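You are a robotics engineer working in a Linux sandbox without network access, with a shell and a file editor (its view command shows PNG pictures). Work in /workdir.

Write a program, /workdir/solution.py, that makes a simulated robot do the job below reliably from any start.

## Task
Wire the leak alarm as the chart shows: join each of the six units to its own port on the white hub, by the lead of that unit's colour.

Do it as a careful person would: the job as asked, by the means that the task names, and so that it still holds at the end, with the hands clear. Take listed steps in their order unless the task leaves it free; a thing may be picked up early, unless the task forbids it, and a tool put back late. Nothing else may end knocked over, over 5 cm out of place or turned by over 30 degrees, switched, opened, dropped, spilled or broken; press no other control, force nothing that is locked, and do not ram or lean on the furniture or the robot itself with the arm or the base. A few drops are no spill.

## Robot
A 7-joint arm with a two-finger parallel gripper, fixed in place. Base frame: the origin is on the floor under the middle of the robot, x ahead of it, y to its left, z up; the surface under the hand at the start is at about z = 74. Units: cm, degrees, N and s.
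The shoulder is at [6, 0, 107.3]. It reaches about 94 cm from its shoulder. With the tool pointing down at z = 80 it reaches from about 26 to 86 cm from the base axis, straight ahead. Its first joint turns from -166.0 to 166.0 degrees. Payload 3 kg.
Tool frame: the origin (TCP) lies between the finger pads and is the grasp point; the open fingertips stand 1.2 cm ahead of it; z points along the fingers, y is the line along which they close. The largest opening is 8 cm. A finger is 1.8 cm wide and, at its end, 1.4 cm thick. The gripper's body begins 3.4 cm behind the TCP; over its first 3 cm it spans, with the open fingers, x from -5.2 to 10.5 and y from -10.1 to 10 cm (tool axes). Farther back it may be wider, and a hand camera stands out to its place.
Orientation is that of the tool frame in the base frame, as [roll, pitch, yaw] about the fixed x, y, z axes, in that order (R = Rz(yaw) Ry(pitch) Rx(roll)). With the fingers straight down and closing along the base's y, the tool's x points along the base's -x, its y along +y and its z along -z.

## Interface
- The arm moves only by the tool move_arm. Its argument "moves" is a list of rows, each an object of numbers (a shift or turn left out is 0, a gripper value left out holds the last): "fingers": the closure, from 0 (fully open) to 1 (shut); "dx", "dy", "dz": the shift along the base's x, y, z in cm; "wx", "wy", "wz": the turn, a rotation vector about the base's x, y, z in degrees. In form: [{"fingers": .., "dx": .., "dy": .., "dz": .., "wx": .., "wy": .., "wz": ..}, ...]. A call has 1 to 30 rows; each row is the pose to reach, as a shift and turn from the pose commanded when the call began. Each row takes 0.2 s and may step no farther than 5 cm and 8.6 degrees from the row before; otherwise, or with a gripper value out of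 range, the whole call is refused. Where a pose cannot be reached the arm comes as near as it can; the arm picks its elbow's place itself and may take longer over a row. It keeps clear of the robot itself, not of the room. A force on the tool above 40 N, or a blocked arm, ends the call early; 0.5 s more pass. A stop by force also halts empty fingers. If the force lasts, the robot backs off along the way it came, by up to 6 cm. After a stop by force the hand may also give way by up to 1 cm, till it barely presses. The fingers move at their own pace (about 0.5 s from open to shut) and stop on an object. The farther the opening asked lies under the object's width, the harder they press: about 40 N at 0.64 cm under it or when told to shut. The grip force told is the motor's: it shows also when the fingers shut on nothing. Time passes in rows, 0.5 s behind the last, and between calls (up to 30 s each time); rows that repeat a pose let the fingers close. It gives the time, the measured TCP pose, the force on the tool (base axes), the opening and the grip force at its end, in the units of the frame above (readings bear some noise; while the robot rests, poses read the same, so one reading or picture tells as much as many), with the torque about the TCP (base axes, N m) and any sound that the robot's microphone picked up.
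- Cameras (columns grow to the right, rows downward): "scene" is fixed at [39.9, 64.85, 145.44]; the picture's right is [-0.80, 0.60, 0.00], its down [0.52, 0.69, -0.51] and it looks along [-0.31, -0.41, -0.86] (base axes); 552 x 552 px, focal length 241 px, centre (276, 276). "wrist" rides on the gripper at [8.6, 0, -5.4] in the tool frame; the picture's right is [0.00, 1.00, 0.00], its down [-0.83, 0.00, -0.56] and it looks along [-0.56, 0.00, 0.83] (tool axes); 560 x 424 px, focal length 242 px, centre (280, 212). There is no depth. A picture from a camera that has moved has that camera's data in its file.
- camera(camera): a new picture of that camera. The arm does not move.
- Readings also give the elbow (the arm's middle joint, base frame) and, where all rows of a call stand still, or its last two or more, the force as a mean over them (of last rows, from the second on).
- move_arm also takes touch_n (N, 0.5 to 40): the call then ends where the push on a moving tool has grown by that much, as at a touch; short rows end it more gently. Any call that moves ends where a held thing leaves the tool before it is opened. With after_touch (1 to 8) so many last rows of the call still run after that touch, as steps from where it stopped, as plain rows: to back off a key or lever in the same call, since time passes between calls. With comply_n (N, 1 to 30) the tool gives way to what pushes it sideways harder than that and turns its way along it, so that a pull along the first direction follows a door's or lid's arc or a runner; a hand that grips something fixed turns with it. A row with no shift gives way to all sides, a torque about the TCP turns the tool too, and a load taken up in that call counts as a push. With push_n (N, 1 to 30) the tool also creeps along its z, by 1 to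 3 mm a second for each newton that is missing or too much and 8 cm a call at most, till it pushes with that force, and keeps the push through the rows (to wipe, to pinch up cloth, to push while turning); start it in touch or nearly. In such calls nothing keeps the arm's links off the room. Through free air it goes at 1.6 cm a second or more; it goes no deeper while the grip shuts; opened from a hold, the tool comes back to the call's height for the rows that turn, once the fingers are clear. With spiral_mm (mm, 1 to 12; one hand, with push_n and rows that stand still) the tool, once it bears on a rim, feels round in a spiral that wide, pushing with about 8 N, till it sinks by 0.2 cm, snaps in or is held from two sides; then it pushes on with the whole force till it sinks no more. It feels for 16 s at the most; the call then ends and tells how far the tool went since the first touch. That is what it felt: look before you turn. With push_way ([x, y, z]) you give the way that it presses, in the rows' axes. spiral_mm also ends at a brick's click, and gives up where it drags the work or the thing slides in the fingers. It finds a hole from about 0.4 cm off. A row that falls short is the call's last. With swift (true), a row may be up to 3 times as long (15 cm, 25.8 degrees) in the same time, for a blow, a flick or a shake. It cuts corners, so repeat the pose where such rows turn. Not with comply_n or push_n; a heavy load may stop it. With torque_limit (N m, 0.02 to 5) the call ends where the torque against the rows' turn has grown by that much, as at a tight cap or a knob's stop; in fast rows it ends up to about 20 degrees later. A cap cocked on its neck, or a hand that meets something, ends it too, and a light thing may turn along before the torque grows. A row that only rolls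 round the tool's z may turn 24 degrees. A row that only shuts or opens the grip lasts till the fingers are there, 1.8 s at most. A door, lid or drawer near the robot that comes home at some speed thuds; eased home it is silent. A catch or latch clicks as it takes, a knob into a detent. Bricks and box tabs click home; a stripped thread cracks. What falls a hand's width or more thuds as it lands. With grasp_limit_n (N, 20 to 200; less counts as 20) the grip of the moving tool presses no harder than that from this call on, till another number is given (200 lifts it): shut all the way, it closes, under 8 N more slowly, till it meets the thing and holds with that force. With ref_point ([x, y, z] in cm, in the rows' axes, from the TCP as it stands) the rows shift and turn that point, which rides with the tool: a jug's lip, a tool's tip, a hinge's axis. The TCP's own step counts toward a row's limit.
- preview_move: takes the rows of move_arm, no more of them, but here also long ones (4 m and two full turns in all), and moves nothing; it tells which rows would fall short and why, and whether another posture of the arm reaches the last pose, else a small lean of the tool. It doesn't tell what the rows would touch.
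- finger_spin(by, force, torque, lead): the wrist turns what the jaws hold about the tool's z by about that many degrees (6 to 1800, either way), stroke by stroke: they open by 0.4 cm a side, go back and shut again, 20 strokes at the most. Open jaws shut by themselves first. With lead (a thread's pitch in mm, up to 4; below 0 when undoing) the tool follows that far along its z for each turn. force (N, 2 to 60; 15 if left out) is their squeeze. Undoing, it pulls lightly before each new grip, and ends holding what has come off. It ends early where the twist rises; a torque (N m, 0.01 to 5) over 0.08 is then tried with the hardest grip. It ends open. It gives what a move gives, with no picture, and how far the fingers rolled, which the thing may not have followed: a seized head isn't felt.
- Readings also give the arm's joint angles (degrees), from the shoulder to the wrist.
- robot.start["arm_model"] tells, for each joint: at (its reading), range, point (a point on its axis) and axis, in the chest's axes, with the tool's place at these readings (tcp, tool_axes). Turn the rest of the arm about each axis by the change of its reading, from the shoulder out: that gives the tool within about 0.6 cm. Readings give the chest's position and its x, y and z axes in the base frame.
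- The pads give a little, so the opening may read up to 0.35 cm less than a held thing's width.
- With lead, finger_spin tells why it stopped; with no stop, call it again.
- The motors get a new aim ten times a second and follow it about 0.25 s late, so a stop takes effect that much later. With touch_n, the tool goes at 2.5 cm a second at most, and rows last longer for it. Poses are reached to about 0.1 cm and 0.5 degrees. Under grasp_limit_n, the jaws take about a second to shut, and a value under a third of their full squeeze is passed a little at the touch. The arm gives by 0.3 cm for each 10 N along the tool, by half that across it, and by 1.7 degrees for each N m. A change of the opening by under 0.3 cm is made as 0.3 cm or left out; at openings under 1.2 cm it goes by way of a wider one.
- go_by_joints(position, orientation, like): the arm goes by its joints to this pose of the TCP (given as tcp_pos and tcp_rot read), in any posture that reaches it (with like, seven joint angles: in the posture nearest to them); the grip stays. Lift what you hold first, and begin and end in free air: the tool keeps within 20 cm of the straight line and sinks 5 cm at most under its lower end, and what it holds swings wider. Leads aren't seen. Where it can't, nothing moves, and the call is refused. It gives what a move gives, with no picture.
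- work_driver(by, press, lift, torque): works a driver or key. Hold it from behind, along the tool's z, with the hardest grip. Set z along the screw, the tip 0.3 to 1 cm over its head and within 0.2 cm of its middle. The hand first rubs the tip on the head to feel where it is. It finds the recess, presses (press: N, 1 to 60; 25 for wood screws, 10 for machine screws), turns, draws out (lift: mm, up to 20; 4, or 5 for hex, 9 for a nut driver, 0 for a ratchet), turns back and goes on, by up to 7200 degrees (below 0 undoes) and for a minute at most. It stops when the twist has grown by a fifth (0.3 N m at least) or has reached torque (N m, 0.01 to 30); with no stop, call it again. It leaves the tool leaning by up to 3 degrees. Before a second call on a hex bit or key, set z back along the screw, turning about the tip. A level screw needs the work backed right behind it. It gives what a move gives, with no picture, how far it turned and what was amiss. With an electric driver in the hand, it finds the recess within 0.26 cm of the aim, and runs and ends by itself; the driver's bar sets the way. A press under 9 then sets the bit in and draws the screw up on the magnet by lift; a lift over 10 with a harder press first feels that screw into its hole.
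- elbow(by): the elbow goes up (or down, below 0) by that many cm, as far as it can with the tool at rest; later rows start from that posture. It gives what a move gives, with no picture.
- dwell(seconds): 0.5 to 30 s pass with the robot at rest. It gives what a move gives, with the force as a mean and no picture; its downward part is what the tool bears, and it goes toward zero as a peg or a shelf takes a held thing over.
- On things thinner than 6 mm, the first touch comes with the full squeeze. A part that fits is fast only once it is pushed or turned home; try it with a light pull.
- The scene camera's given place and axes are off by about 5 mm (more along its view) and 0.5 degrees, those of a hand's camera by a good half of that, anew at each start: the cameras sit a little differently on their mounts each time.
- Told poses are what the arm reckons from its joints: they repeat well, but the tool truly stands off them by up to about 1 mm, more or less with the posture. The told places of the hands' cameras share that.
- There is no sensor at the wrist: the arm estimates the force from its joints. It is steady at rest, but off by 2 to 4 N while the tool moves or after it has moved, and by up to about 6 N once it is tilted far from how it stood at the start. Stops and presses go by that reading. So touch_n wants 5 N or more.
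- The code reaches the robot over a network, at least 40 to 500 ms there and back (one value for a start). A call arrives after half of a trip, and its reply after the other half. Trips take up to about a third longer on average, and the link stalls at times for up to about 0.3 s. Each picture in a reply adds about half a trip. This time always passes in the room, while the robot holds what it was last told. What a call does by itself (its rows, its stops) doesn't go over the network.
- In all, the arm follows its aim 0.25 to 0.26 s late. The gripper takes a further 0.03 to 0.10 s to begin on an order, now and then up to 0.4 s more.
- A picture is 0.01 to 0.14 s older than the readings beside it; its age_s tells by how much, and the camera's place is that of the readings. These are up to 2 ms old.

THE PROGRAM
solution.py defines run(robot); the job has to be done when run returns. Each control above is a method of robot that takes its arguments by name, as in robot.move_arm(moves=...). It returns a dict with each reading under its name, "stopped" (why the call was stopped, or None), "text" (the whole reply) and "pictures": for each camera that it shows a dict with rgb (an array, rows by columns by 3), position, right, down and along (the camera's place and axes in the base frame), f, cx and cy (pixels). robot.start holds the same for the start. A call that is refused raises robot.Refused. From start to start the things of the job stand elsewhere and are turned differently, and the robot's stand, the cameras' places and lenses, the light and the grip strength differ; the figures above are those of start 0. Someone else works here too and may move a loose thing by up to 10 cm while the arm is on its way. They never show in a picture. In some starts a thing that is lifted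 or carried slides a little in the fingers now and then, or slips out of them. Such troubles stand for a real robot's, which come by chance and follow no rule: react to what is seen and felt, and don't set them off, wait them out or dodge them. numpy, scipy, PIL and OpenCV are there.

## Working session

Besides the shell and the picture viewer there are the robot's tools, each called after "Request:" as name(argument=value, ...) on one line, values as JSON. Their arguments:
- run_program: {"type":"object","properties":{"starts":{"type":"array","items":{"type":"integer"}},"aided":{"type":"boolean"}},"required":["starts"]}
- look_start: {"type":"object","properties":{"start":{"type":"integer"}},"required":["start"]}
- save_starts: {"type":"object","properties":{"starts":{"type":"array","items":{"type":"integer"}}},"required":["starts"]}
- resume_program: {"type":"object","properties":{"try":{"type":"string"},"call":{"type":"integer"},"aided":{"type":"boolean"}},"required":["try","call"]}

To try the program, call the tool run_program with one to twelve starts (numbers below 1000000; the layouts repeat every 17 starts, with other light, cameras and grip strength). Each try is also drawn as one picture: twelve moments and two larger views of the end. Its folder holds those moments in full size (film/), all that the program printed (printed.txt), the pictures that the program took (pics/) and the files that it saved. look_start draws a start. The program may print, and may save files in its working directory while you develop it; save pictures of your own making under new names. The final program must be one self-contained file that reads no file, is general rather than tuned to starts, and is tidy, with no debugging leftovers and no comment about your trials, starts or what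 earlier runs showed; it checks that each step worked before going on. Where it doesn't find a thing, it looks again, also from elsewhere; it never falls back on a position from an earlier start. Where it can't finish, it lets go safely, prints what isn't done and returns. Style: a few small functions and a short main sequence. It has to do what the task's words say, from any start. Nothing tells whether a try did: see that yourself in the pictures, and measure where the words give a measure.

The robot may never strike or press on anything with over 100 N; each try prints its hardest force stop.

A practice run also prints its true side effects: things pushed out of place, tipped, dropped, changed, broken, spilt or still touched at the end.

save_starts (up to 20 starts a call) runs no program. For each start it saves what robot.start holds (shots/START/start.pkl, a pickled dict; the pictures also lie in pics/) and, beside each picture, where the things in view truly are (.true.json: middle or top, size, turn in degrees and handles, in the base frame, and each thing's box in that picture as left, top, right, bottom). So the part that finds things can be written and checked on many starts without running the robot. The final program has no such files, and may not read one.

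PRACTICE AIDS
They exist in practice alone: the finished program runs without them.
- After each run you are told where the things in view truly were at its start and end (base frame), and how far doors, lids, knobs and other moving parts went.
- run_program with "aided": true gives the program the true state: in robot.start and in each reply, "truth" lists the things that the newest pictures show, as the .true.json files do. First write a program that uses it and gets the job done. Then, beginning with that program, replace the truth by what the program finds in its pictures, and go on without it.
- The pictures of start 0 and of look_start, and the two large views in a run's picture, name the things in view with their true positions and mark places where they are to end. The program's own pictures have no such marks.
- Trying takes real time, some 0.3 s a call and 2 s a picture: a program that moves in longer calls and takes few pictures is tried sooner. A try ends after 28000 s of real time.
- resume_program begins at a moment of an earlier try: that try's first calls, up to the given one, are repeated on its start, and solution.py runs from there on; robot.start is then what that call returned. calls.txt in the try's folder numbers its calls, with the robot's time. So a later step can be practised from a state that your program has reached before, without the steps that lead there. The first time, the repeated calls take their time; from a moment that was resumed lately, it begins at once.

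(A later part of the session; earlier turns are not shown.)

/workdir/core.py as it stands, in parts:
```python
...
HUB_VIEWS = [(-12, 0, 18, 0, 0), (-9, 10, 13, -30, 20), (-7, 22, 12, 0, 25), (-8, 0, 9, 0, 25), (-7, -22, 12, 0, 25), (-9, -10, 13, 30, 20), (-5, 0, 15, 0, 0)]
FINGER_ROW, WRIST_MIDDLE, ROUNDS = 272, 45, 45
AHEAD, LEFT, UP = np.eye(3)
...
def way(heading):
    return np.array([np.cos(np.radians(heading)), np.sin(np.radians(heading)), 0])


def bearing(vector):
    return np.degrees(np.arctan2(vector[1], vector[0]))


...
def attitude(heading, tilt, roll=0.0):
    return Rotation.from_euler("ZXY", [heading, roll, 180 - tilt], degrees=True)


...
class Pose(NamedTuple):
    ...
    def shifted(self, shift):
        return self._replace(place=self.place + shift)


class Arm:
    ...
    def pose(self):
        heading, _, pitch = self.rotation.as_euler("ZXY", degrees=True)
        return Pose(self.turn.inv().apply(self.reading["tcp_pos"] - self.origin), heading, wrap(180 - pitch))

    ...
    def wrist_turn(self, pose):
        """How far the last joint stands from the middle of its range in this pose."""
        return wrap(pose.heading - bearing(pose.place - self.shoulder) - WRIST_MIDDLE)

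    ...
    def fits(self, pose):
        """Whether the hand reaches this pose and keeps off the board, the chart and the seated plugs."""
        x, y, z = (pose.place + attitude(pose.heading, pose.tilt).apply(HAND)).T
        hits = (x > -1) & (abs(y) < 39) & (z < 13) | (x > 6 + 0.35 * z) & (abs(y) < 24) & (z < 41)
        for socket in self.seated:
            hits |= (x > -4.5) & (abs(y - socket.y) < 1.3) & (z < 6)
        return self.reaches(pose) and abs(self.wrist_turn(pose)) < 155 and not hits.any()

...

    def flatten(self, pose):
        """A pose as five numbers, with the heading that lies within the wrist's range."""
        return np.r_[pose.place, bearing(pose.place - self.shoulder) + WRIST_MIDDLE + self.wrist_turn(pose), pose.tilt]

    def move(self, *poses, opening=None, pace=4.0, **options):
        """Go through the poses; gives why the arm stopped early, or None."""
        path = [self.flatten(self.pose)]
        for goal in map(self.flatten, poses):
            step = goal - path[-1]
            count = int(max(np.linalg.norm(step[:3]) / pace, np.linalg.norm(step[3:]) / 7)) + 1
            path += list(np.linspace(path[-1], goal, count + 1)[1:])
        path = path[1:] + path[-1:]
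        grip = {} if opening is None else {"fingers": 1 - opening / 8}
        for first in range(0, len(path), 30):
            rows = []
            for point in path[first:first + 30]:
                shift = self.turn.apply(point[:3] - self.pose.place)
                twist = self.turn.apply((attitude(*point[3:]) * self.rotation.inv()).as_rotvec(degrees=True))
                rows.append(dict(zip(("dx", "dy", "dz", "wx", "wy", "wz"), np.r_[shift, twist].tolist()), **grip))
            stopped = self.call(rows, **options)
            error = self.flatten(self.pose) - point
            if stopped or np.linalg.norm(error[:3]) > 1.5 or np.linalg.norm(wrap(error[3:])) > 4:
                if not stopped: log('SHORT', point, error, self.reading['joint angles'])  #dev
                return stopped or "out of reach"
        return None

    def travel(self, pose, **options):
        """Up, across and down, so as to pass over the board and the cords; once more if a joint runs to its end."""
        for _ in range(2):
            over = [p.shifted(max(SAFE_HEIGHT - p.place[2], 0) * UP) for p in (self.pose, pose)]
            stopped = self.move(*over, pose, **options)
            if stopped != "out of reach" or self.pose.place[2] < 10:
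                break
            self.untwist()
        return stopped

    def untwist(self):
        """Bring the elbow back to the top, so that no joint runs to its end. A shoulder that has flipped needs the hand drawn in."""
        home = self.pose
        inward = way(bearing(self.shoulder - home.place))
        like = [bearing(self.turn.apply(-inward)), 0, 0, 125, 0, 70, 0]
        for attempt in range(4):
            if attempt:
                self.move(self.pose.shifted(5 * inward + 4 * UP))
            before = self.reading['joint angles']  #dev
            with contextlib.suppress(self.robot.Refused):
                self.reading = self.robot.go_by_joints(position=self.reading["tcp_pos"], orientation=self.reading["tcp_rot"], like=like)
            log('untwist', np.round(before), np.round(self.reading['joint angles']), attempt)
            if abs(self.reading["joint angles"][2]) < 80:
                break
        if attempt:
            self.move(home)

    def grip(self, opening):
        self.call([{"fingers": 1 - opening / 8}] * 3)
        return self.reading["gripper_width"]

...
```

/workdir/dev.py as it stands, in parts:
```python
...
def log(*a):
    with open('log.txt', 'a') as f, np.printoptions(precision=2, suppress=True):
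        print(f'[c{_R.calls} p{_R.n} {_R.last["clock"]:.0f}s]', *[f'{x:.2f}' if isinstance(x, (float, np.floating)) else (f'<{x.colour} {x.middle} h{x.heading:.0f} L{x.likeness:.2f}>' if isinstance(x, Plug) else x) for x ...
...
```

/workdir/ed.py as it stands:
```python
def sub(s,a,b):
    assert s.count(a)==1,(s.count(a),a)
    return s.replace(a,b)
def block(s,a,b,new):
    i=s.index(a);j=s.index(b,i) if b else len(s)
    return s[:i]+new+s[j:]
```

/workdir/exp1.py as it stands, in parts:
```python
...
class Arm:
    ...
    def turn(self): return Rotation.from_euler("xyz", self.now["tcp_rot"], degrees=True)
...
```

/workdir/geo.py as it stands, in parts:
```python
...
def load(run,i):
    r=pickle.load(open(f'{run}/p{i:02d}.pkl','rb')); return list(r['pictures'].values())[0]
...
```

```bash
cd /workdir && cat job.py
```

```text
def look_down(arm, place):
    """A close chart of the table round a place."""
    pose = Pose(np.array([min(place[0] + 6, -2), place[1], SAFE_HEIGHT]), 0, -10)
    while not arm.reaches(pose) and pose.tilt < 4:
        pose = Pose(pose.place + 0.8 * way(bearing(arm.shoulder - pose.place)), 0, pose.tilt + 2)
    arm.travel(pose, opening=2.2)
    arm.untwist()
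    return Chart([arm.look()], place, 7, 7, 0.08)


def grasp_pose(plug):
    return Pose(plug.point(PLUG_GRIP, TIP_DROP + 0.08 - PLUG_RADIUS), plug.heading, min(TILT - plug.dip, MOST_TILT))


def take(arm, pose, least_width):
    """Go down on a lead and shut the fingers on it."""
    if not arm.move(pose.shifted(1.3 * UP), touch_n=12, pace=1):
        arm.move(pose, touch_n=7, pace=0.2)
    short = arm.pose.place[2] - pose.place[2]
    width = arm.grip(0) if short < 0.22 else 0
    log('take', short, width, arm.reading['finger_force'])
    if not least_width < width < 1.3:
        arm.misses.append(pose.place)
        raise Setback("the fingers did not close on the lead")


def pick(arm, plug):
    """Take a plug from behind, fingers leaning forward; gives where its gripped part and its tip will lie from the TCP."""
    found = None if arm.travel(grasp_pose(plug).shifted(4 * UP)) else measure_dip(arm.look(), plug)
    if not found or not arm.fits(grasp_pose(found)):
        arm.misses.append(plug.middle)
        raise Setback("the plug can't be taken where it was seen")
    take(arm, grasp_pose(found), 0.9)
    points = np.array([found.point(PLUG_GRIP), found.point(PLUG_FRONT + PIN[plug.colour])])
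    return (attitude(0, TILT) * arm.rotation.inv()).apply(points - arm.pose.place) * (AHEAD + UP)


def carry(arm, *poses, pace=3, **options):
    stopped = arm.move(*poses, pace=pace, **options)
    if stopped or not arm.holding:
        raise Setback(stopped or "the lead slipped from the fingers")


def shed(arm, place):
    """Turn the open hand to and fro low over this place, so that a cord slides off the finger it has caught."""
    log('SHED', place)
    for heading in (0, 100, -80, 0):
        arm.move(Pose(place * FLAT + 7 * UP, heading, 0), opening=8, touch_n=15)


def withdraw(arm):
    """Open the fingers and lift the hand, feeling for a cord that holds it back."""
    arm.move(arm.pose.shifted(2.5 * UP), touch_n=10)
    arm.grip(8)
    for _ in range(3):
        here = arm.pose
        if not arm.move(arm.nearest(here._replace(place=np.array([-16, here.place[1], 26]))), touch_n=10) or not arm.reading["stopped"]:
            return arm.untwist()
        shed(arm, here.place[1] * LEFT - 14 * AHEAD)


def let_go(arm):
    """Set down whatever is held. A pinched cord is let go higher, or it would spring up over the fingers."""
    here, cord = arm.pose, arm.reading["gripper_width"] < 0.9
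    if arm.holding and here.place[2] > 2.5:
        low = here._replace(place=np.array([np.clip(here.place[0], -20, -13), here.place[1], 5.5 if cord else 1.9]))
        arm.move(low.shifted(max(here.place[2] - 6, 3) * UP), low.shifted(3 * UP), pace=2)
        arm.move(low, touch_n=7, pace=0.3)
    arm.grip(8 if arm.pose.place[2] > 4 and arm.pose.place[0] < -8 else 2.2)
    withdraw(arm)


def lay_out(arm, spot, last):
    """Lift a lead till it hangs clear of the others, lay its far end on the spot and end in the last pose."""
    here, high = arm.pose, last._replace(tilt=TILT * way(last.heading)[0])
    over = spot + 6 * AHEAD
    path = [-14, here.place[1], HANG], over + HANG * UP, over + 42 * UP, [-22, (2 * spot[1] + last.place[1]) / 3, 28]
    lifted, hanging, *lowered = (arm.nearest(high._replace(place=np.array(place))) for place in path)
    carry(arm, here.shifted(8 * UP), lifted, touch_n=12)
    carry(arm, hanging)
    arm.robot.dwell(seconds=1)
    carry(arm, *lowered, arm.nearest(last), pace=2)
    arm.untwist()


def push(arm, force, shift=np.zeros(3), **options):
    """Push the held plug ahead, unless it has snapped in."""
    if not arm.snapped:
        rows = [dict(zip(("dx", "dy", "dz"), arm.turn.apply(part * shift).tolist())) for part in np.linspace(0, 1, 6)]
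        arm.call(rows, push_way=arm.turn.apply(AHEAD).tolist(), push_n=force, **options)
        log('push', force, *options.values(), arm.pose.place, arm.turn.inv().apply(arm.reading['ft_force']), arm.reading['gripper_width'], arm.snapped)


def push_home(arm, mouth, seat):
    """From where the pin meets the socket to where the plug is home: feel for the hole, set the plug level, push."""
    arm.snapped = False
    arm.move(mouth.shifted((seat.place[0] - mouth.place[0] + 0.3) * AHEAD), touch_n=7, pace=0.2)
    log('touch', arm.pose.place - seat.place)
    if arm.pose.place[0] < mouth.place[0] + 0.25:
        push(arm, 12, spiral_mm=5)
    askew = (seat.place - arm.pose.place) * (LEFT + UP)
    push(arm, 15, askew - np.clip(askew, -0.12, 0.12))
    if arm.pose.place[0] > mouth.place[0] + 0.15:
        push(arm, 30)
        push(arm, 30, comply_n=3)
        push(arm, 30, spiral_mm=3)
    return arm.snapped


def leave(arm):
    """Ease the push and take the hand off the seated plug."""
    force = -arm.turn.inv().apply(arm.reading["ft_force"])[0]
    arm.move(arm.pose.shifted(-0.015 * max(force, 0) * AHEAD))
    arm.grip(1.5)
    withdraw(arm)


def insert(arm, held, socket):
    """Bring the held plug to its socket and push it home; gives whether it snapped in."""
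    seat, mouth = Pose(socket.place - held[0] - (PLUG_FRONT - PLUG_GRIP) * AHEAD), Pose(socket.place - held[1])
    carry(arm, seat.shifted(-7 * AHEAD + 3 * UP), mouth.shifted(-AHEAD), pace=2)
    if arm.reading["gripper_width"] < 0.9:
        raise Setback("the plug slid out of the fingers")
    arm.look(); log('pre', socket.name, 1.0, seat.place, *[p._replace(middle=p.middle + PLUG_GRIP * AHEAD - arm.pose.place - held[0]) for p in true_plugs(socket.colour) if np.linalg.norm(p.middle - arm.pose.place) < 3])  #dev
    if push_home(arm, mouth, seat):
        leave(arm)
        arm.seated.append(socket)
    else:
        arm.look(); log('NOSNAP', *true_plugs(socket.colour))  #dev
        arm.move(seat.shifted(-3 * AHEAD), pace=0.5)
    return arm.snapped


def missed(arm, place):
    return sum(np.linalg.norm((place - miss) * FLAT) < 1.5 for miss in arm.misses)


def awkwardness(arm, chart, plug):
    pose = grasp_pose(plug)
    return chart.clutter(plug) + (not arm.fits(pose)) + missed(arm, pose.place) // 2 + (plug.likeness < 0.9)


def best_pinch(arm, chart, colour, end, wanted=0):
    """The best pose to pinch a lead about so far from this end, with the turn that points the end ahead and the length to the end."""
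    options = []
    for score, place, heading, length in chart.pinches(colour, end):
        heading += 180 * ((end - place) @ way(heading) < 0)
        for turn in (0, 180):
            pose = Pose(place * FLAT + 1.27 * UP, wrap(heading + turn), 0)
            options.append((0.04 * abs(length - wanted) + 0.001 * abs(pose.heading) + 0.001 * turn + 0.5 * missed(arm, place) - score, pose, turn, length))
    for _, pose, turn, length in sorted(options, key=lambda option: option[0]):
        if arm.fits(pose):
            return pose, turn, length
    arm.misses.append(end)
    raise Setback("there is no room for the fingers")


def shift_lead(arm, table, colour, end, goal, spot):
    """Pinch a lead near an end that can't be taken as it lies, and lay that end toward the goal."""
    rough, turn, length = best_pinch(arm, table, colour, end, 6 * (arm.shifted.count(colour) % 3))
    pose, _, _ = best_pinch(arm, look_down(arm, rough.place), colour, rough.place * FLAT)
    turn = (turn + 180 * (abs(wrap(pose.heading - rough.heading)) > 90)) % 360
    log('SHIFT', colour, end, pose.place, pose.heading, turn, length, goal, spot)
    arm.travel(pose.shifted(4 * UP), opening=1.9)
    arm.shifted.append(colour)
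    take(arm, pose, 0.15)
    anchors = [socket.place * FLAT for socket in arm.seated if socket.colour == colour]
    for anchor in anchors:
        slack = max(np.linalg.norm(pose.place - anchor), 36 - length)
        goal = anchor + (goal - anchor) * min(slack / np.linalg.norm(goal - anchor), 1)
        carry(arm, pose.shifted(9 * UP), Pose(goal + 10 * UP, turn, 0), Pose(goal - min(length, 6) * AHEAD + 8 * UP, turn, 0), touch_n=10)
    if not anchors:
        lay_out(arm, spot, Pose(goal - min(length, 6) * AHEAD + 12 * UP, turn, 0))
    let_go(arm)


def roomiest(arm, table, colour, penalty, height=HANG):
    """The place, within reach from this height, that has most room for a plug, less a penalty by its y."""
    places, room = table.grid[::7, ::7].reshape(-1, 3) * FLAT, table.room(colour)[::7, ::7].ravel()
    cost = penalty(places[:, 1]) + 0.25 * abs(places[:, 0] + 16) + 10 * (abs(places[:, 0] + 18) > 6) - np.minimum(room, 7)
    return next(places[k] for k in np.argsort(cost) if arm.reaches(Pose(places[k] + 6 * AHEAD + height * UP)))


class Plan:
    """What to do next, judged from a survey of the table."""

    def __init__(self, arm, sockets):
        self.arm, self.ends, self.open = arm, {}, {}
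        for socket in sockets:
            self.ends.setdefault(socket.colour, []).append(socket.y)
            if socket not in arm.seated:
                self.open.setdefault(socket.colour, []).append(socket)
        self.table = survey(arm, self.open)
        self.plugs = {colour: self.table.plugs(colour)[:len(left)] for colour, left in self.open.items()}

    def depth(self, colour, y):
        """How deep y lies in the stretch that this lead will cover when it is plugged in."""
        return np.minimum(y - min(self.ends[colour]), max(self.ends[colour]) - y) + 3

    def blocked(self, colour, others):
        return any(self.depth(colour, plug.middle[1]) > 0 for other in others for plug in self.plugs[other])

    def detours(self, first, colours):
        """How many of these leads have to be put aside, if this one is taken first and no plug is to be buried."""
        rest = colours - {first}
        return self.blocked(first, rest) + min((self.detours(colour, rest) for colour in rest), default=0)

    def choose(self, parked):
        """The lead to take, its plug (or None), and whether it is only to be put out of the way."""
        options = []
        for colour, left in self.open.items():
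            rest = set(self.open) - {colour}
            crossed = any(self.table.touch(colour, other) for other in self.ends if other != colour)
            in_the_way = any(self.blocked(other, {colour}) for other in rest) or crossed
            blocked = len(left) == 2 and self.blocked(colour, rest)
            park = blocked and in_the_way and parked.count(colour) < 2
            cost = self.detours(colour, set(self.open)) + (0.2 + 2 * parked.count(colour) if park else 8 * blocked) - 20 * (len(left) == 1)
            for plug in self.plugs[colour]:
                awkward = min(awkwardness(self.arm, self.table, plug), 0.8) * (3 + 2 * self.arm.shifted.count(colour))
                trouble = awkward + missed(self.arm, plug.middle) + 6 * crossed * self.table.pinned(plug)
                options.append((cost + trouble + 0.005 * abs(left[0].y), colour, plug, park))
            options.append((cost + 12, colour, None, park))
        return min(options, key=lambda option: option[0])[1:]

    def landing(self, colour):
        """Where the free end of a lead should lie while the other end is in its socket."""
        unit, port = self.ends[colour]
        loose = np.array([p.middle[1] for other in self.open if other != colour for p in self.plugs[other]])

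        def penalty(y):
            swept = (loose > np.minimum(y, unit)[:, None] - 3) & (loose < np.maximum(y, unit)[:, None] + 3)
            return 0.06 * abs(y - port) + 0.3 * np.maximum(8 - abs(y - unit), 0) + 10 * (abs(y - unit) > 25) + 0.8 * swept.sum(axis=1)

        return roomiest(self.arm, self.table, colour, penalty)

    def parking(self, colour):
        """Two places for a lead's ends that the other leads will not cover."""
        def covered(y):
            return sum(4 * ramp(self.depth(other, y), -3, 0) for other in self.open if other != colour) + 0.02 * abs(y)

        inner = roomiest(self.arm, self.table, colour, covered)
        return roomiest(self.arm, self.table, colour, lambda y: covered(y) + 0.8 * abs(abs(y - inner[1]) - 11), 2), inner


def work(arm, sockets, parked):
    """Put one more plug in, or bring a lead to where that can be done."""
    plan = Plan(arm, sockets)
    if plan.table.dangling():
        shed(arm, roomiest(arm, plan.table, None, lambda y: 0.02 * abs(y)))
        return withdraw(arm)
    colour, seen, park = plan.choose(parked)
    socket, begun = plan.open[colour][0], len(plan.open[colour]) == 1
    goal, spot = plan.parking(colour) if park else (socket.place - 12 * AHEAD, plan.landing(colour))
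    aside = (spot, spot) if begun else plan.parking(colour)
    log('NEXT', colour, 'PARK' if park else socket.name, seen, goal[:2], spot[:2])
    if seen is None:
        cells = plan.table.grid[plan.table.masks[colour]]
        if not len(cells):
            raise Setback("a lead is not to be seen")
        return shift_lead(arm, plan.table, colour, cells[np.linalg.norm(cells - plan.ends[colour][0] * LEFT, axis=1).argmax()], *aside)
    close = look_down(arm, seen.middle)
    near = sorted(map(close.refine, close.plugs(colour)), key=lambda p: np.linalg.norm(p.middle - seen.middle))
    if not near or np.linalg.norm(near[0].middle - seen.middle) > 2.5:
        arm.misses.append(seen.middle)
        raise Setback("the plug is no longer where it was")
    plug = near[0]
    log('top', plug, close.clutter(plug), arm.fits(grasp_pose(plug)))
    if awkwardness(arm, close, plug) > 0.15:
        return shift_lead(arm, plan.table, colour, plug.point(PLUG_FRONT), *aside)
    held = pick(arm, plug)
    if begun:
        carry(arm, arm.pose.shifted(12 * UP), Pose(goal * FLAT + 16 * UP), pace=2)
    else:
        lay_out(arm, spot, Pose(goal * FLAT + 12 * UP))
    if park:
        parked.append(colour)
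        let_go(arm)
    elif not insert(arm, held, socket):
        beside = roomiest(arm, plan.table, colour, lambda y: 0.2 * abs(y - socket.y) + np.maximum(7 - abs(y - spot[1]), 0), 2)
        carry(arm, arm.pose.shifted(5 * UP - 4 * AHEAD), Pose((spot if begun else beside) + 3 * AHEAD + 9 * UP))
        let_go(arm)


def press_again(arm, socket, gap):
    pose = grasp_pose(Plug(socket.colour, socket.place - (PLUG_FRONT + gap) * AHEAD, 0))
    arm.travel(pose.shifted(3 * UP), opening=1.5)
    if not arm.move(pose, touch_n=7, pace=0.3) and arm.grip(0) > 0.9:
        arm.snapped = False
        push(arm, 30)
    leave(arm)


def inspect(arm):
    """Look at every seated plug from above; press home those that stand out and strike off those that are gone."""
    for y in (22.5, 0, -22.5):
        arm.travel(Pose(np.array([-2, y, 18]), 0, -5))
        row = Chart([arm.look()], y * LEFT - 3 * AHEAD, 4, 10, 0.05, PORT_HEIGHT)
        for socket in [s for s in arm.seated if abs(s.y - y) < 9]:
            gap = row.gap(socket)
            log('gap', socket.colour, socket.name, gap, *[p for p in true_plugs(socket.colour) if np.linalg.norm(p.middle - socket.place) < 3])
            if gap is None:
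                arm.seated.remove(socket)
            elif gap > 0.35:
                log('REPRESS')
                press_again(arm, socket, gap)


def wire(arm, sockets):
    parked = []
    for _ in range(ROUNDS):
        try:
            work(arm, sockets, parked)
        except Setback as why:
            log('SETBACK', why, arm.pose.place, arm.reading['ft_force'])
            let_go(arm)
        if len(arm.seated) == len(sockets):
            inspect(arm)
        if len(arm.seated) == len(sockets):
            break
    survey(arm, []); log('END', len(arm.seated), _)  #dev


def run(robot):
    arm = Arm(robot)
    try:
        sockets = find_board(arm)
    except Setback as why:
        print("Nothing is wired:", why)
        return
    wire(arm, sockets)
    arm.travel(Pose(np.array([-16, 0, 30]), 0, 0))
    for socket in sockets:
        if socket not in arm.seated:
            print(f"Not done: the {socket.colour} lead is not in its {socket.name}.")
```

```bash
cd /workdir && cat dev.py ed.py lg.sh fin.py pv.py
```

```text
# ---- development wrapper ----
import pickle as _pickle, sys as _sys
class _Logged:
    def __init__(s, robot):
        s._r = robot; s.start = robot.start; s.Refused = robot.Refused; s.n = 0; s.calls = 0; s.last = robot.start; s.truth = None
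    def __getattr__(s, name):
        def call(**kw):
            r = getattr(s._r, name)(**kw); s.calls += 1
            if name == 'camera':
                s.truth = r.get('truth')
                f = _sys._getframe(1); arm = s.arm = f.f_locals.get('self'); g = f.f_back if f.f_back.f_code.co_name != 'look' else f.f_back.f_back; tag = '/'.join(x.f_code.co_name for x in (g, g.f_back))
                pic = dict(r['pictures']['wrist']); pic['rgb'] = cv2.imencode('.png', pic['rgb'])[1]
                _pickle.dump(dict(pic=pic, truth=r.get('truth'), call=s.calls, tag=tag, origin=arm.origin, turn=arm.turn.as_quat(), mount=arm.mount, shoulder=arm.shoulder,
                                  state={k: v for k, v in s.last.items() if k not in ('pictures', 'truth')}), open(f'p{s.n:03d}.pkl', 'wb'))
                s.n += 1
            elif 'tcp_pos' in r:
                s.last = r
                odd = [l for l in r['text'].split('\n') if l.startswith(('heard', 'the tool went', 'stopped', 'row ', 'fell', 'short')) or ':' not in l]
                odd = [l[:110] for l in odd if 'changed by as much' not in l and 'sank and bears' not in l]
                if odd: log('  .', _sys._getframe(3).f_code.co_name, *odd)
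            return r
        return call
_R = None
def log(*a):
    with open('log.txt', 'a') as f, np.printoptions(precision=2, suppress=True):
        print(f'[c{_R.calls} p{_R.n} {_R.last["clock"]:.0f}s]', *[f'{x:.2f}' if isinstance(x, (float, np.floating)) else (f'<{x.colour} {x.middle} h{x.heading:.0f} L{x.likeness:.2f}>' if isinstance(x, Plug) else x) for x in a], file=f)
def true_plugs(colour):
    out = []; arm = _R.arm
    for t in _R.truth or []:
        if t['name'] == colour + ' plug':
            h = t.get('yaw', 0) + 90 - arm.turn.as_euler('ZYX', degrees=True)[0]
            out.append(Plug(colour, arm.turn.inv().apply(np.array(t['centre']) - arm.origin) - way(h) * (0.2 if PIN[colour] > 1 else -0.05), wrap(h), t.get('tilt', 90) - 90.))
    return out
_run = run
def run(robot):
    global _R
    _R = _Logged(robot)
    try:
        _run(_R)
    except Exception:
        import traceback; log(traceback.format_exc()); raise
def sub(s,a,b):
    assert s.count(a)==1,(s.count(a),a)
    return s.replace(a,b)
def block(s,a,b,new):
    i=s.index(a);j=s.index(b,i) if b else len(s)
    return s[:i]+new+s[j:]
#!/bin/bash
# compact log: lg.sh RUN [pattern]
grep -E "${2:-NEXT|SHIFT|SETBACK|NOSNAP|END|stopped|SHORT|Trace|Error|thud}" runs/$1/log.txt | sed -E 's/np\.(float64|int64)//g; s/array//g; s/ clock.*//; s/^\[c([0-9]+) p([0-9]+) [0-9]+s\]/c\1 p\2/; s/the lead was lost or caught on its way/lost/; s/ +/ /g; s/([0-9]\.[0-9])[0-9]+/\1/g; s/ p-?0>/>/g; s/ 0\.6 ?\]/]/g; s/; the commanded pose[^[]*//; s/Pose\(place=//; s/<[a-z]+ /</g' | cut -c1-${3:-170}
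from dat import *
# last three inspect pictures' middle + final survey middle view, per run
ims=[]
for run in sys.argv[1:]:
    R=recs(run);idx=[i for i,r in enumerate(R) if r['tag'].startswith('survey')]
    ims.append(label(view(R[idx[-2]]).raw[::-1,::-1][70:400].copy(),run))
tile(ims,3)
from dat import *
run=sys.argv[1];sc=float(sys.argv[3])
tile([label(cv2.resize(view(rec(run,int(i))).raw[::-1,::-1],None,fx=sc,fy=sc,interpolation=cv2.INTER_AREA),i) for i in sys.argv[4:]],int(sys.argv[2]))
```

```bash
cd /workdir && ls runs | tail -15; grep -nE "SHIFT|untwist|SHORT|SETBACK" runs/025_start64/log.txt | cut -c1-200 | head -70
```

```text
024_start25
024_start26
024_start28
024_start33
025_start51
025_start52
025_start53
025_start54
025_start55
025_start56
025_start57
025_start58
025_start61
025_start63
025_start64
1:[c6 p2 9s] untwist [ 55.   8.   5. 119.   1.  58.  14.] [ 55.   8.   5. 119.   1.  58.  14.] 0
3:[c11 p3 21s] untwist [ 55.   9.  -8. 152.  -7.  -6.   8.] [ 85.  12. -27. 145.  66.  -1. -51.] 0
7:[c33 p13 64s] untwist [100.  46. -25.  82.  26.  67.  23.] [81. 42.  0. 82.  7. 64. 33.] 0
11:[c44 p15 118s] untwist [ 145.  -35. -138.  126.  -23.   10.  -25.] [-45.  42.  50. 123. -47.  15.  -9.] 0
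12:[c51 p15 142s] untwist [-64.  33.  75. 124. -32.  30. -17.] [-20.  10.  31. 125.  20.  28. -53.] 0
14:[c59 p18 162s] untwist [ 10.  43.  32.  90. -25.  65.   5.] [35. 38.  1. 90. -2. 62. -8.] 0
18:[c70 p20 211s] untwist [ 72.  62.  43.  71. -70.  58.  88.] [124.  59. -36.  76.  14.  39.  52.] 0
19:[c77 p20 232s] untwist [123.  49. -38.  71.   9.  52.  50.] [120.  48. -33.  71.   5.  52.  53.] 0
21:[c85 p23 250s] untwist [ 73.  30. -40. 113.  21.  55. -24.] [ 35.  24.   1. 114.  -3.  53.  -8.] 0
25:[c96 p25 298s] untwist [ 46.  25. -28. 126.  72.  22. -89.] [-39.  35.  46. 130. -46.   9.  -3.] 0
26:[c103 p25 322s] untwist [-66.  28.  80. 131. -29.  26. -13.] [-10.   5.  24. 131.  25.  25. -52.] 0
28:[c111 p28 341s] untwist [ 31.  44.  34.  88. -23.  65.  26.] [57. 39.  1. 88.  2. 62. 12.] 0
30:[c114 p29 345s] untwist [ 58.  32.   2. 101.   2.  57.  13.] [ 58.  32.   2. 101.   2.  57.  13.] 0
31:[c115 p30 345s] SHIFT red [-1.75  0.26  0.6 ] [-11.75   0.25   1.27] 120 180 14 [-16.15 -46.35   0.  ] [-13.   -35.85   0.  ]
33:[c124 p30 401s] untwist [ -51.   40.   61.  123.  -50.   47. -183.] [-97. -74.  98. 120.  80.  75.  99.] 0
34:[c126 p30 403s] untwist [-89. -71.  91. 130.  76.  77.  97.] [-88. -73.  91. 130.  77.  78.  97.] 1
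35:[c128 p30 406s] untwist [-80. -72.  83. 139.  72.  81.  96.] [-82. -82.  81. 138.  78.  90.  94.] 2
36:[c130 p30 409s] untwist [-75. -82.  73. 145.  72.  94.  93.] [-73. -78.  73. 145.  70.  90.  94.] 3
37:[c138 p30 431s] untwist [-100.  -73.   84.  106.   72.   91.  108.] [-100.  -75.   82.  106.   74.   93.  107.] 0
38:[c140 p30 434s] untwist [-93. -74.  76. 114.  70.  96. 104.] [-93. -71.  77. 114.  68.  94. 105.] 1
39:[c142 p30 437s] SHORT [-16. -32.  30.   0. -12.] [ -0.16 -13.1   -3.71 166.75  11.  ] [-104.5, -98.6, 67.6, 107.4, 92.8, 113.2, 118.8]
40:[c143 p30 445s] untwist [-104.  -99.   68.  107.   93.  113.  119.] [ -55.   75.   98.  108.  -74.   92. -157.] 0
41:[c145 p30 454s] untwist [ -62.   74.  105.  116.  -70.   94. -154.] [-93. -80.  72. 116.  74. 101. 117.] 1
42:[c147 p30 457s] SHORT [-16. -32.  30.   0. -12.] [ -0.14 -13.08  -3.75 166.96  11.1 ] [-102.0, -91.4, 72.4, 107.3, 86.9, 106.9, 118.6]
43:[c148 p30 458s] untwist [-102.  -91.   72.  107.   87.  107.  119.] [-101.  -89.   74.  107.   85.  105.  119.] 0
44:[c150 p31 460s] SHORT [-16.   0.  30.   0. -12.] [ -0.14 -45.1   -3.75 166.96  11.1 ] [-101.4, -89.3, 73.7, 107.3, 85.3, 105.1, 118.7]
45:[c151 p31 461s] untwist [-101.  -89.   74.  107.   85.  105.  119.] [-101.  -89.   74.  107.   85.  105.  119.] 0
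46:[c152 p31 462s] SHORT [-16.   0.  30.   0. -12.] [ -0.14 -45.1   -3.75 166.96  11.1 ] [-101.4, -89.3, 73.7, 107.3, 85.3, 105.1, 118.7]
47:[c153 p31 463s] untwist [-101.  -89.   74.  107.   85.  105.  119.] [-101.  -89.   74.  107.   85.  105.  119.] 0
48:[c155 p32 465s] SHORT [-16.  32.  30.   0. -12.] [ -0.15 -76.84  -3.82 166.96  11.1 ] [-103.6, -97.2, 68.7, 107.6, 91.6, 112.1, 118.7]
49:[c156 p32 472s] untwist [-104.  -97.   69.  108.   92.  112.  119.] [ -55.   75.   98.  108.  -74.   92. -157.] 0
50:[c158 p32 481s] untwist [ -62.   74.  105.  116.  -69.   95. -154.] [-93. -80.  73. 116.  74. 101. 117.] 1
51:[c160 p32 484s] SHORT [-16.  32.  30.   0. -12.] [ -0.16 -76.84  -3.82 166.85  10.9 ] [-101.0, -90.5, 73.1, 107.9, 86.1, 105.6, 118.8]
52:[c161 p32 492s] untwist [-101.  -90.   73.  108.   86.  106.  119.] [ -55.   75.   98.  109.  -74.   92. -157.] 0
53:[c163 p32 501s] untwist [ -62.   74.  105.  116.  -70.   94. -154.] [-92. -80.  72. 116.  74. 100. 117.] 1
54:[c166 p33 504s] SHORT [-16. -22.  30.   0. -12.] [ -0.09 -22.8   -3.87 166.75  10.8 ] [-101.0, -90.6, 73.1, 107.9, 86.3, 105.7, 118.9]
55:[c167 p33 512s] untwist [-101.  -91.   73.  108.   86.  106.  119.] [ -55.   75.   98.  109.  -74.   91. -156.] 0
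56:[c169 p33 521s] untwist [ -62.   74.  105.  116.  -70.   94. -154.] [-93. -80.  73. 116.  75. 101. 116.] 1
57:[c171 p33 524s] SHORT [-16. -22.  30.   0. -12.] [ -0.11 -22.62  -3.89 167.05  10.9 ] [-102.6, -96.5, 69.4, 108.1, 90.8, 110.9, 118.7]
58:[c172 p33 531s] untwist [-103.  -96.   69.  108.   91.  111.  119.] [ -54.   75.   98.  109.  -74.   92. -156.] 0
59:[c174 p33 540s] untwist [ -61.   74.  105.  116.  -70.   95. -154.] [-92. -80.  73. 116.  74. 100. 117.] 1
60:[c177 p34 544s] SHORT [-16.  10.  30.   0. -12.] [ -0.1  -54.58  -3.91 167.06  11.  ] [-101.0, -91.4, 72.6, 108.0, 86.9, 106.6, 118.7]
61:[c178 p34 551s] untwist [-101.  -91.   73.  108.   87.  107.  119.] [ -54.   75.   98.  108.  -74.   92. -156.] 0
62:[c180 p34 560s] untwist [ -61.   74.  105.  116.  -70.   95. -154.] [-92. -80.  73. 116.  74. 100. 117.] 1
63:[c182 p34 563s] SHORT [-16.  10.  30.   0. -12.] [ -0.06 -54.52  -3.95 167.05  10.9 ] [-102.1, -94.9, 70.4, 108.0, 89.7, 109.6, 118.7]
64:[c183 p34 570s] untwist [-102.  -95.   70.  108.   90.  110.  119.] [ -54.   76.   98.  109.  -74.   92. -156.] 0
65:[c185 p34 579s] untwist [ -61.   74.  105.  116.  -70.   95. -154.] [-92. -80.  73. 116.  74. 100. 117.] 1
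66:[c188 p35 582s] SHORT [-16.  42.  30.   0. -12.] [ -0.1  -86.4   -4.   166.75  10.6 ] [-101.3, -94.3, 71.0, 108.6, 89.3, 108.6, 119.0]
67:[c189 p35 590s] untwist [-101.  -94.   71.  109.   89.  109.  119.] [ -55.   75.   98.  109.  -74.   92. -156.] 0
68:[c191 p35 599s] untwist [ -62.   74.  105.  117.  -70.   94. -153.] [-91. -80.  73. 117.  74. 100. 117.] 1
69:[c193 p35 602s] SHORT [-16.  42.  30.   0. -12.] [ -0.01 -86.27  -4.11 167.16  10.9 ] [-101.1, -93.1, 71.8, 108.3, 88.3, 107.9, 118.9]
70:[c194 p35 609s] untwist [-101.  -93.   72.  108.   88.  108.  119.] [ -54.   76.   98.  109.  -74.   92. -156.] 0
71:[c196 p35 618s] untwist [ -61.   75.  105.  117.  -70.   95. -153.] [-91. -80.  73. 116.  74. 100. 117.] 1
72:[c199 p36 622s] SHORT [-16. -42.  30.  -0. -12.] [ -0.06  -2.25  -4.08 167.25  10.9 ] [-101.2, -94.3, 71.1, 108.5, 89.0, 108.6, 118.6]
73:[c200 p36 629s] untwist [-101.  -94.   71.  108.   89.  109.  119.] [ -54.   76.   98.  109.  -74.   92. -156.] 0
74:[c202 p36 638s] untwist [ -61.   75.  105.  117.  -70.   95. -154.] [-91. -80.  73. 116.  74. 100. 117.] 1
75:[c204 p36 641s] SHORT [-16. -42.  30.  -0. -12.] [ -0.09  -2.26  -4.13 167.16  10.6 ] [-99.3, -87.9, 75.0, 108.8, 84.3, 103.0, 118.9]
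76:[c205 p36 648s] untwist [-99. -88.  75. 109.  84. 103. 119.] [ -55.   76.   98.  109.  -74.   92. -156.] 0
77:[c207 p36 657s] untwist [ -61.   75.  105.  117.  -70.   95. -154.] [-91. -80.  73. 117.  74.  99. 117.] 1
78:[c210 p37 661s] SHORT [-16. -10.  30.  -0. -12.] [ -0.11 -34.23  -4.14 166.96  10.5 ] [-100.9, -93.4, 71.7, 108.8, 88.8, 108.0, 118.8]
79:[c211 p37 668s] untwist [-101.  -93.   72.  109.   89.  108.  119.] [ -55.   76.   98.  109.  -74.   91. -156.] 0
80:[c213 p37 677s] untwist [ -62.   75.  105.  118.  -70.   94. -153.] [-91. -80.  73. 117.  74.  99. 117.] 1
81:[c215 p37 680s] SHORT [-16. -10.  30.  -0. -12.] [ -0.22 -34.18  -4.16 166.96  10.5 ] [-100.7, -93.5, 71.7, 109.1, 88.7, 107.9, 118.7]
82:[c216 p37 687s] untwist [-101.  -94.   72.  109.   89.  108.  119.] [ -55.   76.   98.  110.  -74.   91. -156.] 0
83:[c218 p37 696s] untwist [ -62.   74.  105.  118.  -70.   94. -154.] [-91. -80.  73. 117.  74. 100. 117.] 1
84:[c221 p38 700s] SHORT [-16.  22.  30.   0. -12.] [ -0.18 -66.15  -4.22 166.85  10.4 ] [-100.2, -93.1, 72.0, 109.4, 88.3, 107.0, 118.9]
85:[c222 p38 707s] untwist [-100.  -93.   72.  109.   88.  107.  119.] [ -55.   76.   98.  110.  -74.   91. -156.] 0
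86:[c224 p38 716s] untwist [ -62.   75.  105.  118.  -70.   94. -153.] [-91. -80.  73. 117.  74.  99. 117.] 1
87:[c226 p38 719s] SHORT [-16.  22.  30.   0. -12.] [ -0.22 -66.12  -4.22 167.05  10.4 ] [-100.2, -93.1, 72.0, 109.4, 88.3, 107.2, 118.6]
88:[c227 p38 727s] untwist [-100.  -93.   72.  109.   88.  107.  119.] [ -55.   76.   98.  110.  -75.   91. -156.] 0
```

```bash
cd /workdir && python -c "
import pickle
s=pickle.load(open('shots/0/start.pkl','rb'))
import numpy as np
m=s['arm_model']
for k,v in m.items(): print(k,v)
"; cat rk.py frame.py
```

```text
at [65.2, -21.99, 21.08, 131.91, 8.3, 68.97, 81.87]
range [[-164.0, 164.0], [-99.0, 99.0], [-164.0, 164.0], [6.0, 174.0], [-164.0, 164.0], [-33.0, 179.0], [-209.0, 119.0]]
point [[6.0, 0.0, 0.0], [6.0, 0.0, 0.0], [1.04, -10.74, 29.3], [1.34, -3.02, 32.18], [5.64, 35.53, 26.01], [5.64, 35.53, 26.01], [6.89, 44.24, 15.3]]
axis [[0.0, 0.0, 1.0], [-0.9078, 0.4195, 0.0], [-0.1571, -0.34, 0.9272], [-0.9869, 0.0887, -0.1347], [0.132, 0.9238, -0.3593], [-0.9899, 0.1415, 0.0], [0.0, -0.0004, -1.0]]
slides [False, False, False, False, False, False, False]
tcp [6.89, 44.23, 5.3]
tool_axes [[-1.0, 0.0, 0.0], [0.0, 1.0, -0.0004], [0.0, -0.0004, -1.0]]


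PORTS = dict(green=7, yellow=4.2, blue=1.4, black=-1.4, red=-4.2, purple=-7)
UNITS = dict(blue=30, green=22.5, yellow=15, red=-15, purple=-22.5, black=-30)
def run(robot):
    arm = Arm(robot)
    arm.origin, arm.turn, arm.shoulder, arm.mount = np.array(ORIGIN), Rotation.from_quat(QUAT), np.array(SHOULDER), np.array(MOUNT)
    sockets = [Socket(c, y, 'unit') for c, y in UNITS.items()] + [Socket(c, y, 'port') for c, y in PORTS.items()]
    arm.seated = [s for s in sockets if s.colour in DONE or (s.colour in HALF and s.name == 'unit')]
    for _ in range(N):
        try:
            work(arm, sockets, [])
        except Setback as why:
            log('SETBACK', why, arm.pose.place, arm.reading['ft_force']); let_go(arm)
        if len(arm.seated) > 2 * len(DONE) + len(HALF): break
    log('END', len(arm.seated))
from dat import *
r=rec(sys.argv[1],12);print(f"\nORIGIN={r['origin'].tolist()};QUAT={r['turn'].tolist()};SHOULDER={r['shoulder'].tolist()};MOUNT={r['mount'].tolist()}")
```

```bash
cd /workdir && cat > p8.py <<'EOF'
from ed import *
s=open('core.py').read()
s=sub(s,"FINGER_ROW, WRIST_MIDDLE, ROUNDS = 272, 45, 45","FINGER_ROW, WRIST_MIDDLE, WRIST_RANGE, ROUNDS = 272, 45, 155, 45")
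s=sub(s,"abs(self.wrist_turn(pose)) < 155","abs(self.wrist_turn(pose)) < WRIST_RANGE")
s=block(s,"    def flatten(self, pose):","    def move(self",'''    def flatten(self, pose, limit=180):
        """A pose as five numbers, with the heading that lies within the wrist's range."""
        heading = bearing(pose.place - self.shoulder) + WRIST_MIDDLE + np.clip(self.wrist_turn(pose), -limit, limit)
        return np.r_[pose.place, heading, pose.tilt]

''')
s=sub(s,'''        for goal in map(self.flatten, poses):
''','''        for pose in poses:
            goal = self.flatten(pose, WRIST_RANGE)
''')
s=sub(s,'''                break
            self.untwist()
        return stopped''','''                break
            self.untwist(self.pose._replace(heading=0))
        return stopped''')
s=block(s,"    def untwist(self):","    def grip(self",'''    def untwist(self, home=None):
        """Bring the elbow back to the top, so that no joint runs to its end. A shoulder that has flipped needs the hand drawn in."""
        home = home or self.pose
        inward = way(bearing(self.shoulder - home.place))
        like = [bearing(self.turn.apply(-inward)), 0, 0, 125, 0, 70, -WRIST_MIDDLE - self.wrist_turn(home)]
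        orientation = (self.turn * attitude(home.heading, home.tilt)).as_euler("xyz", degrees=True).tolist()
        for attempt in range(4):
            if attempt:
                self.move(self.pose.shifted(5 * inward + 4 * UP))
            before = self.reading['joint angles']  #dev
            with contextlib.suppress(self.robot.Refused):
                self.reading = self.robot.go_by_joints(position=self.reading["tcp_pos"], orientation=orientation, like=like)
            log('untwist', np.round(before), np.round(self.reading['joint angles']), attempt)
            if abs(self.reading["joint angles"][2]) < 80:
                break
        if attempt:
            self.move(home)

''')
open('core.py','w').write(s)
EOF
python p8.py && cat core.py job.py dev.py > solution.py && python -c "import solution"; cp core.py core_v8.py; cp job.py job_v8.py
cat > build.py <<'EOF'
import re
src = open('core.py').read() + open('job.py').read()
out = []
for line in src.split('\n'):
    if line.strip().startswith('log(') or line.rstrip().endswith('#dev'):
        continue
    out.append(line)
head = open('head.py').read()
text = head + '\n'.join(out).rstrip() + '\n'
assert not re.search(r'\blog\(', text.replace('np.log(', '')) and 'true_plugs' not in text and '#dev' not in text
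open('final.py', 'w').write(text)
EOF
cat > head.py <<'EOF'
"""Wire the leak alarm: join each of the six units to its own port on the hub by the lead of that colour.

The hand camera finds the hub, and the work is then done in the hub's frame: x into the sockets, y to the left and
z up from the table, in cm and degrees. A heading is a turn about z; a tilt leans the fingers forward from straight down.
"""
EOF
python build.py && python -c "import final" && wc -l final.py && python -m pyflakes final.py; awk '{ if (length($0)>140) print NR": "length($0) }' final.py
```

```text
846 final.py
23: 159
249: 141
669: 155
python3.13: No module named pyflakes
```

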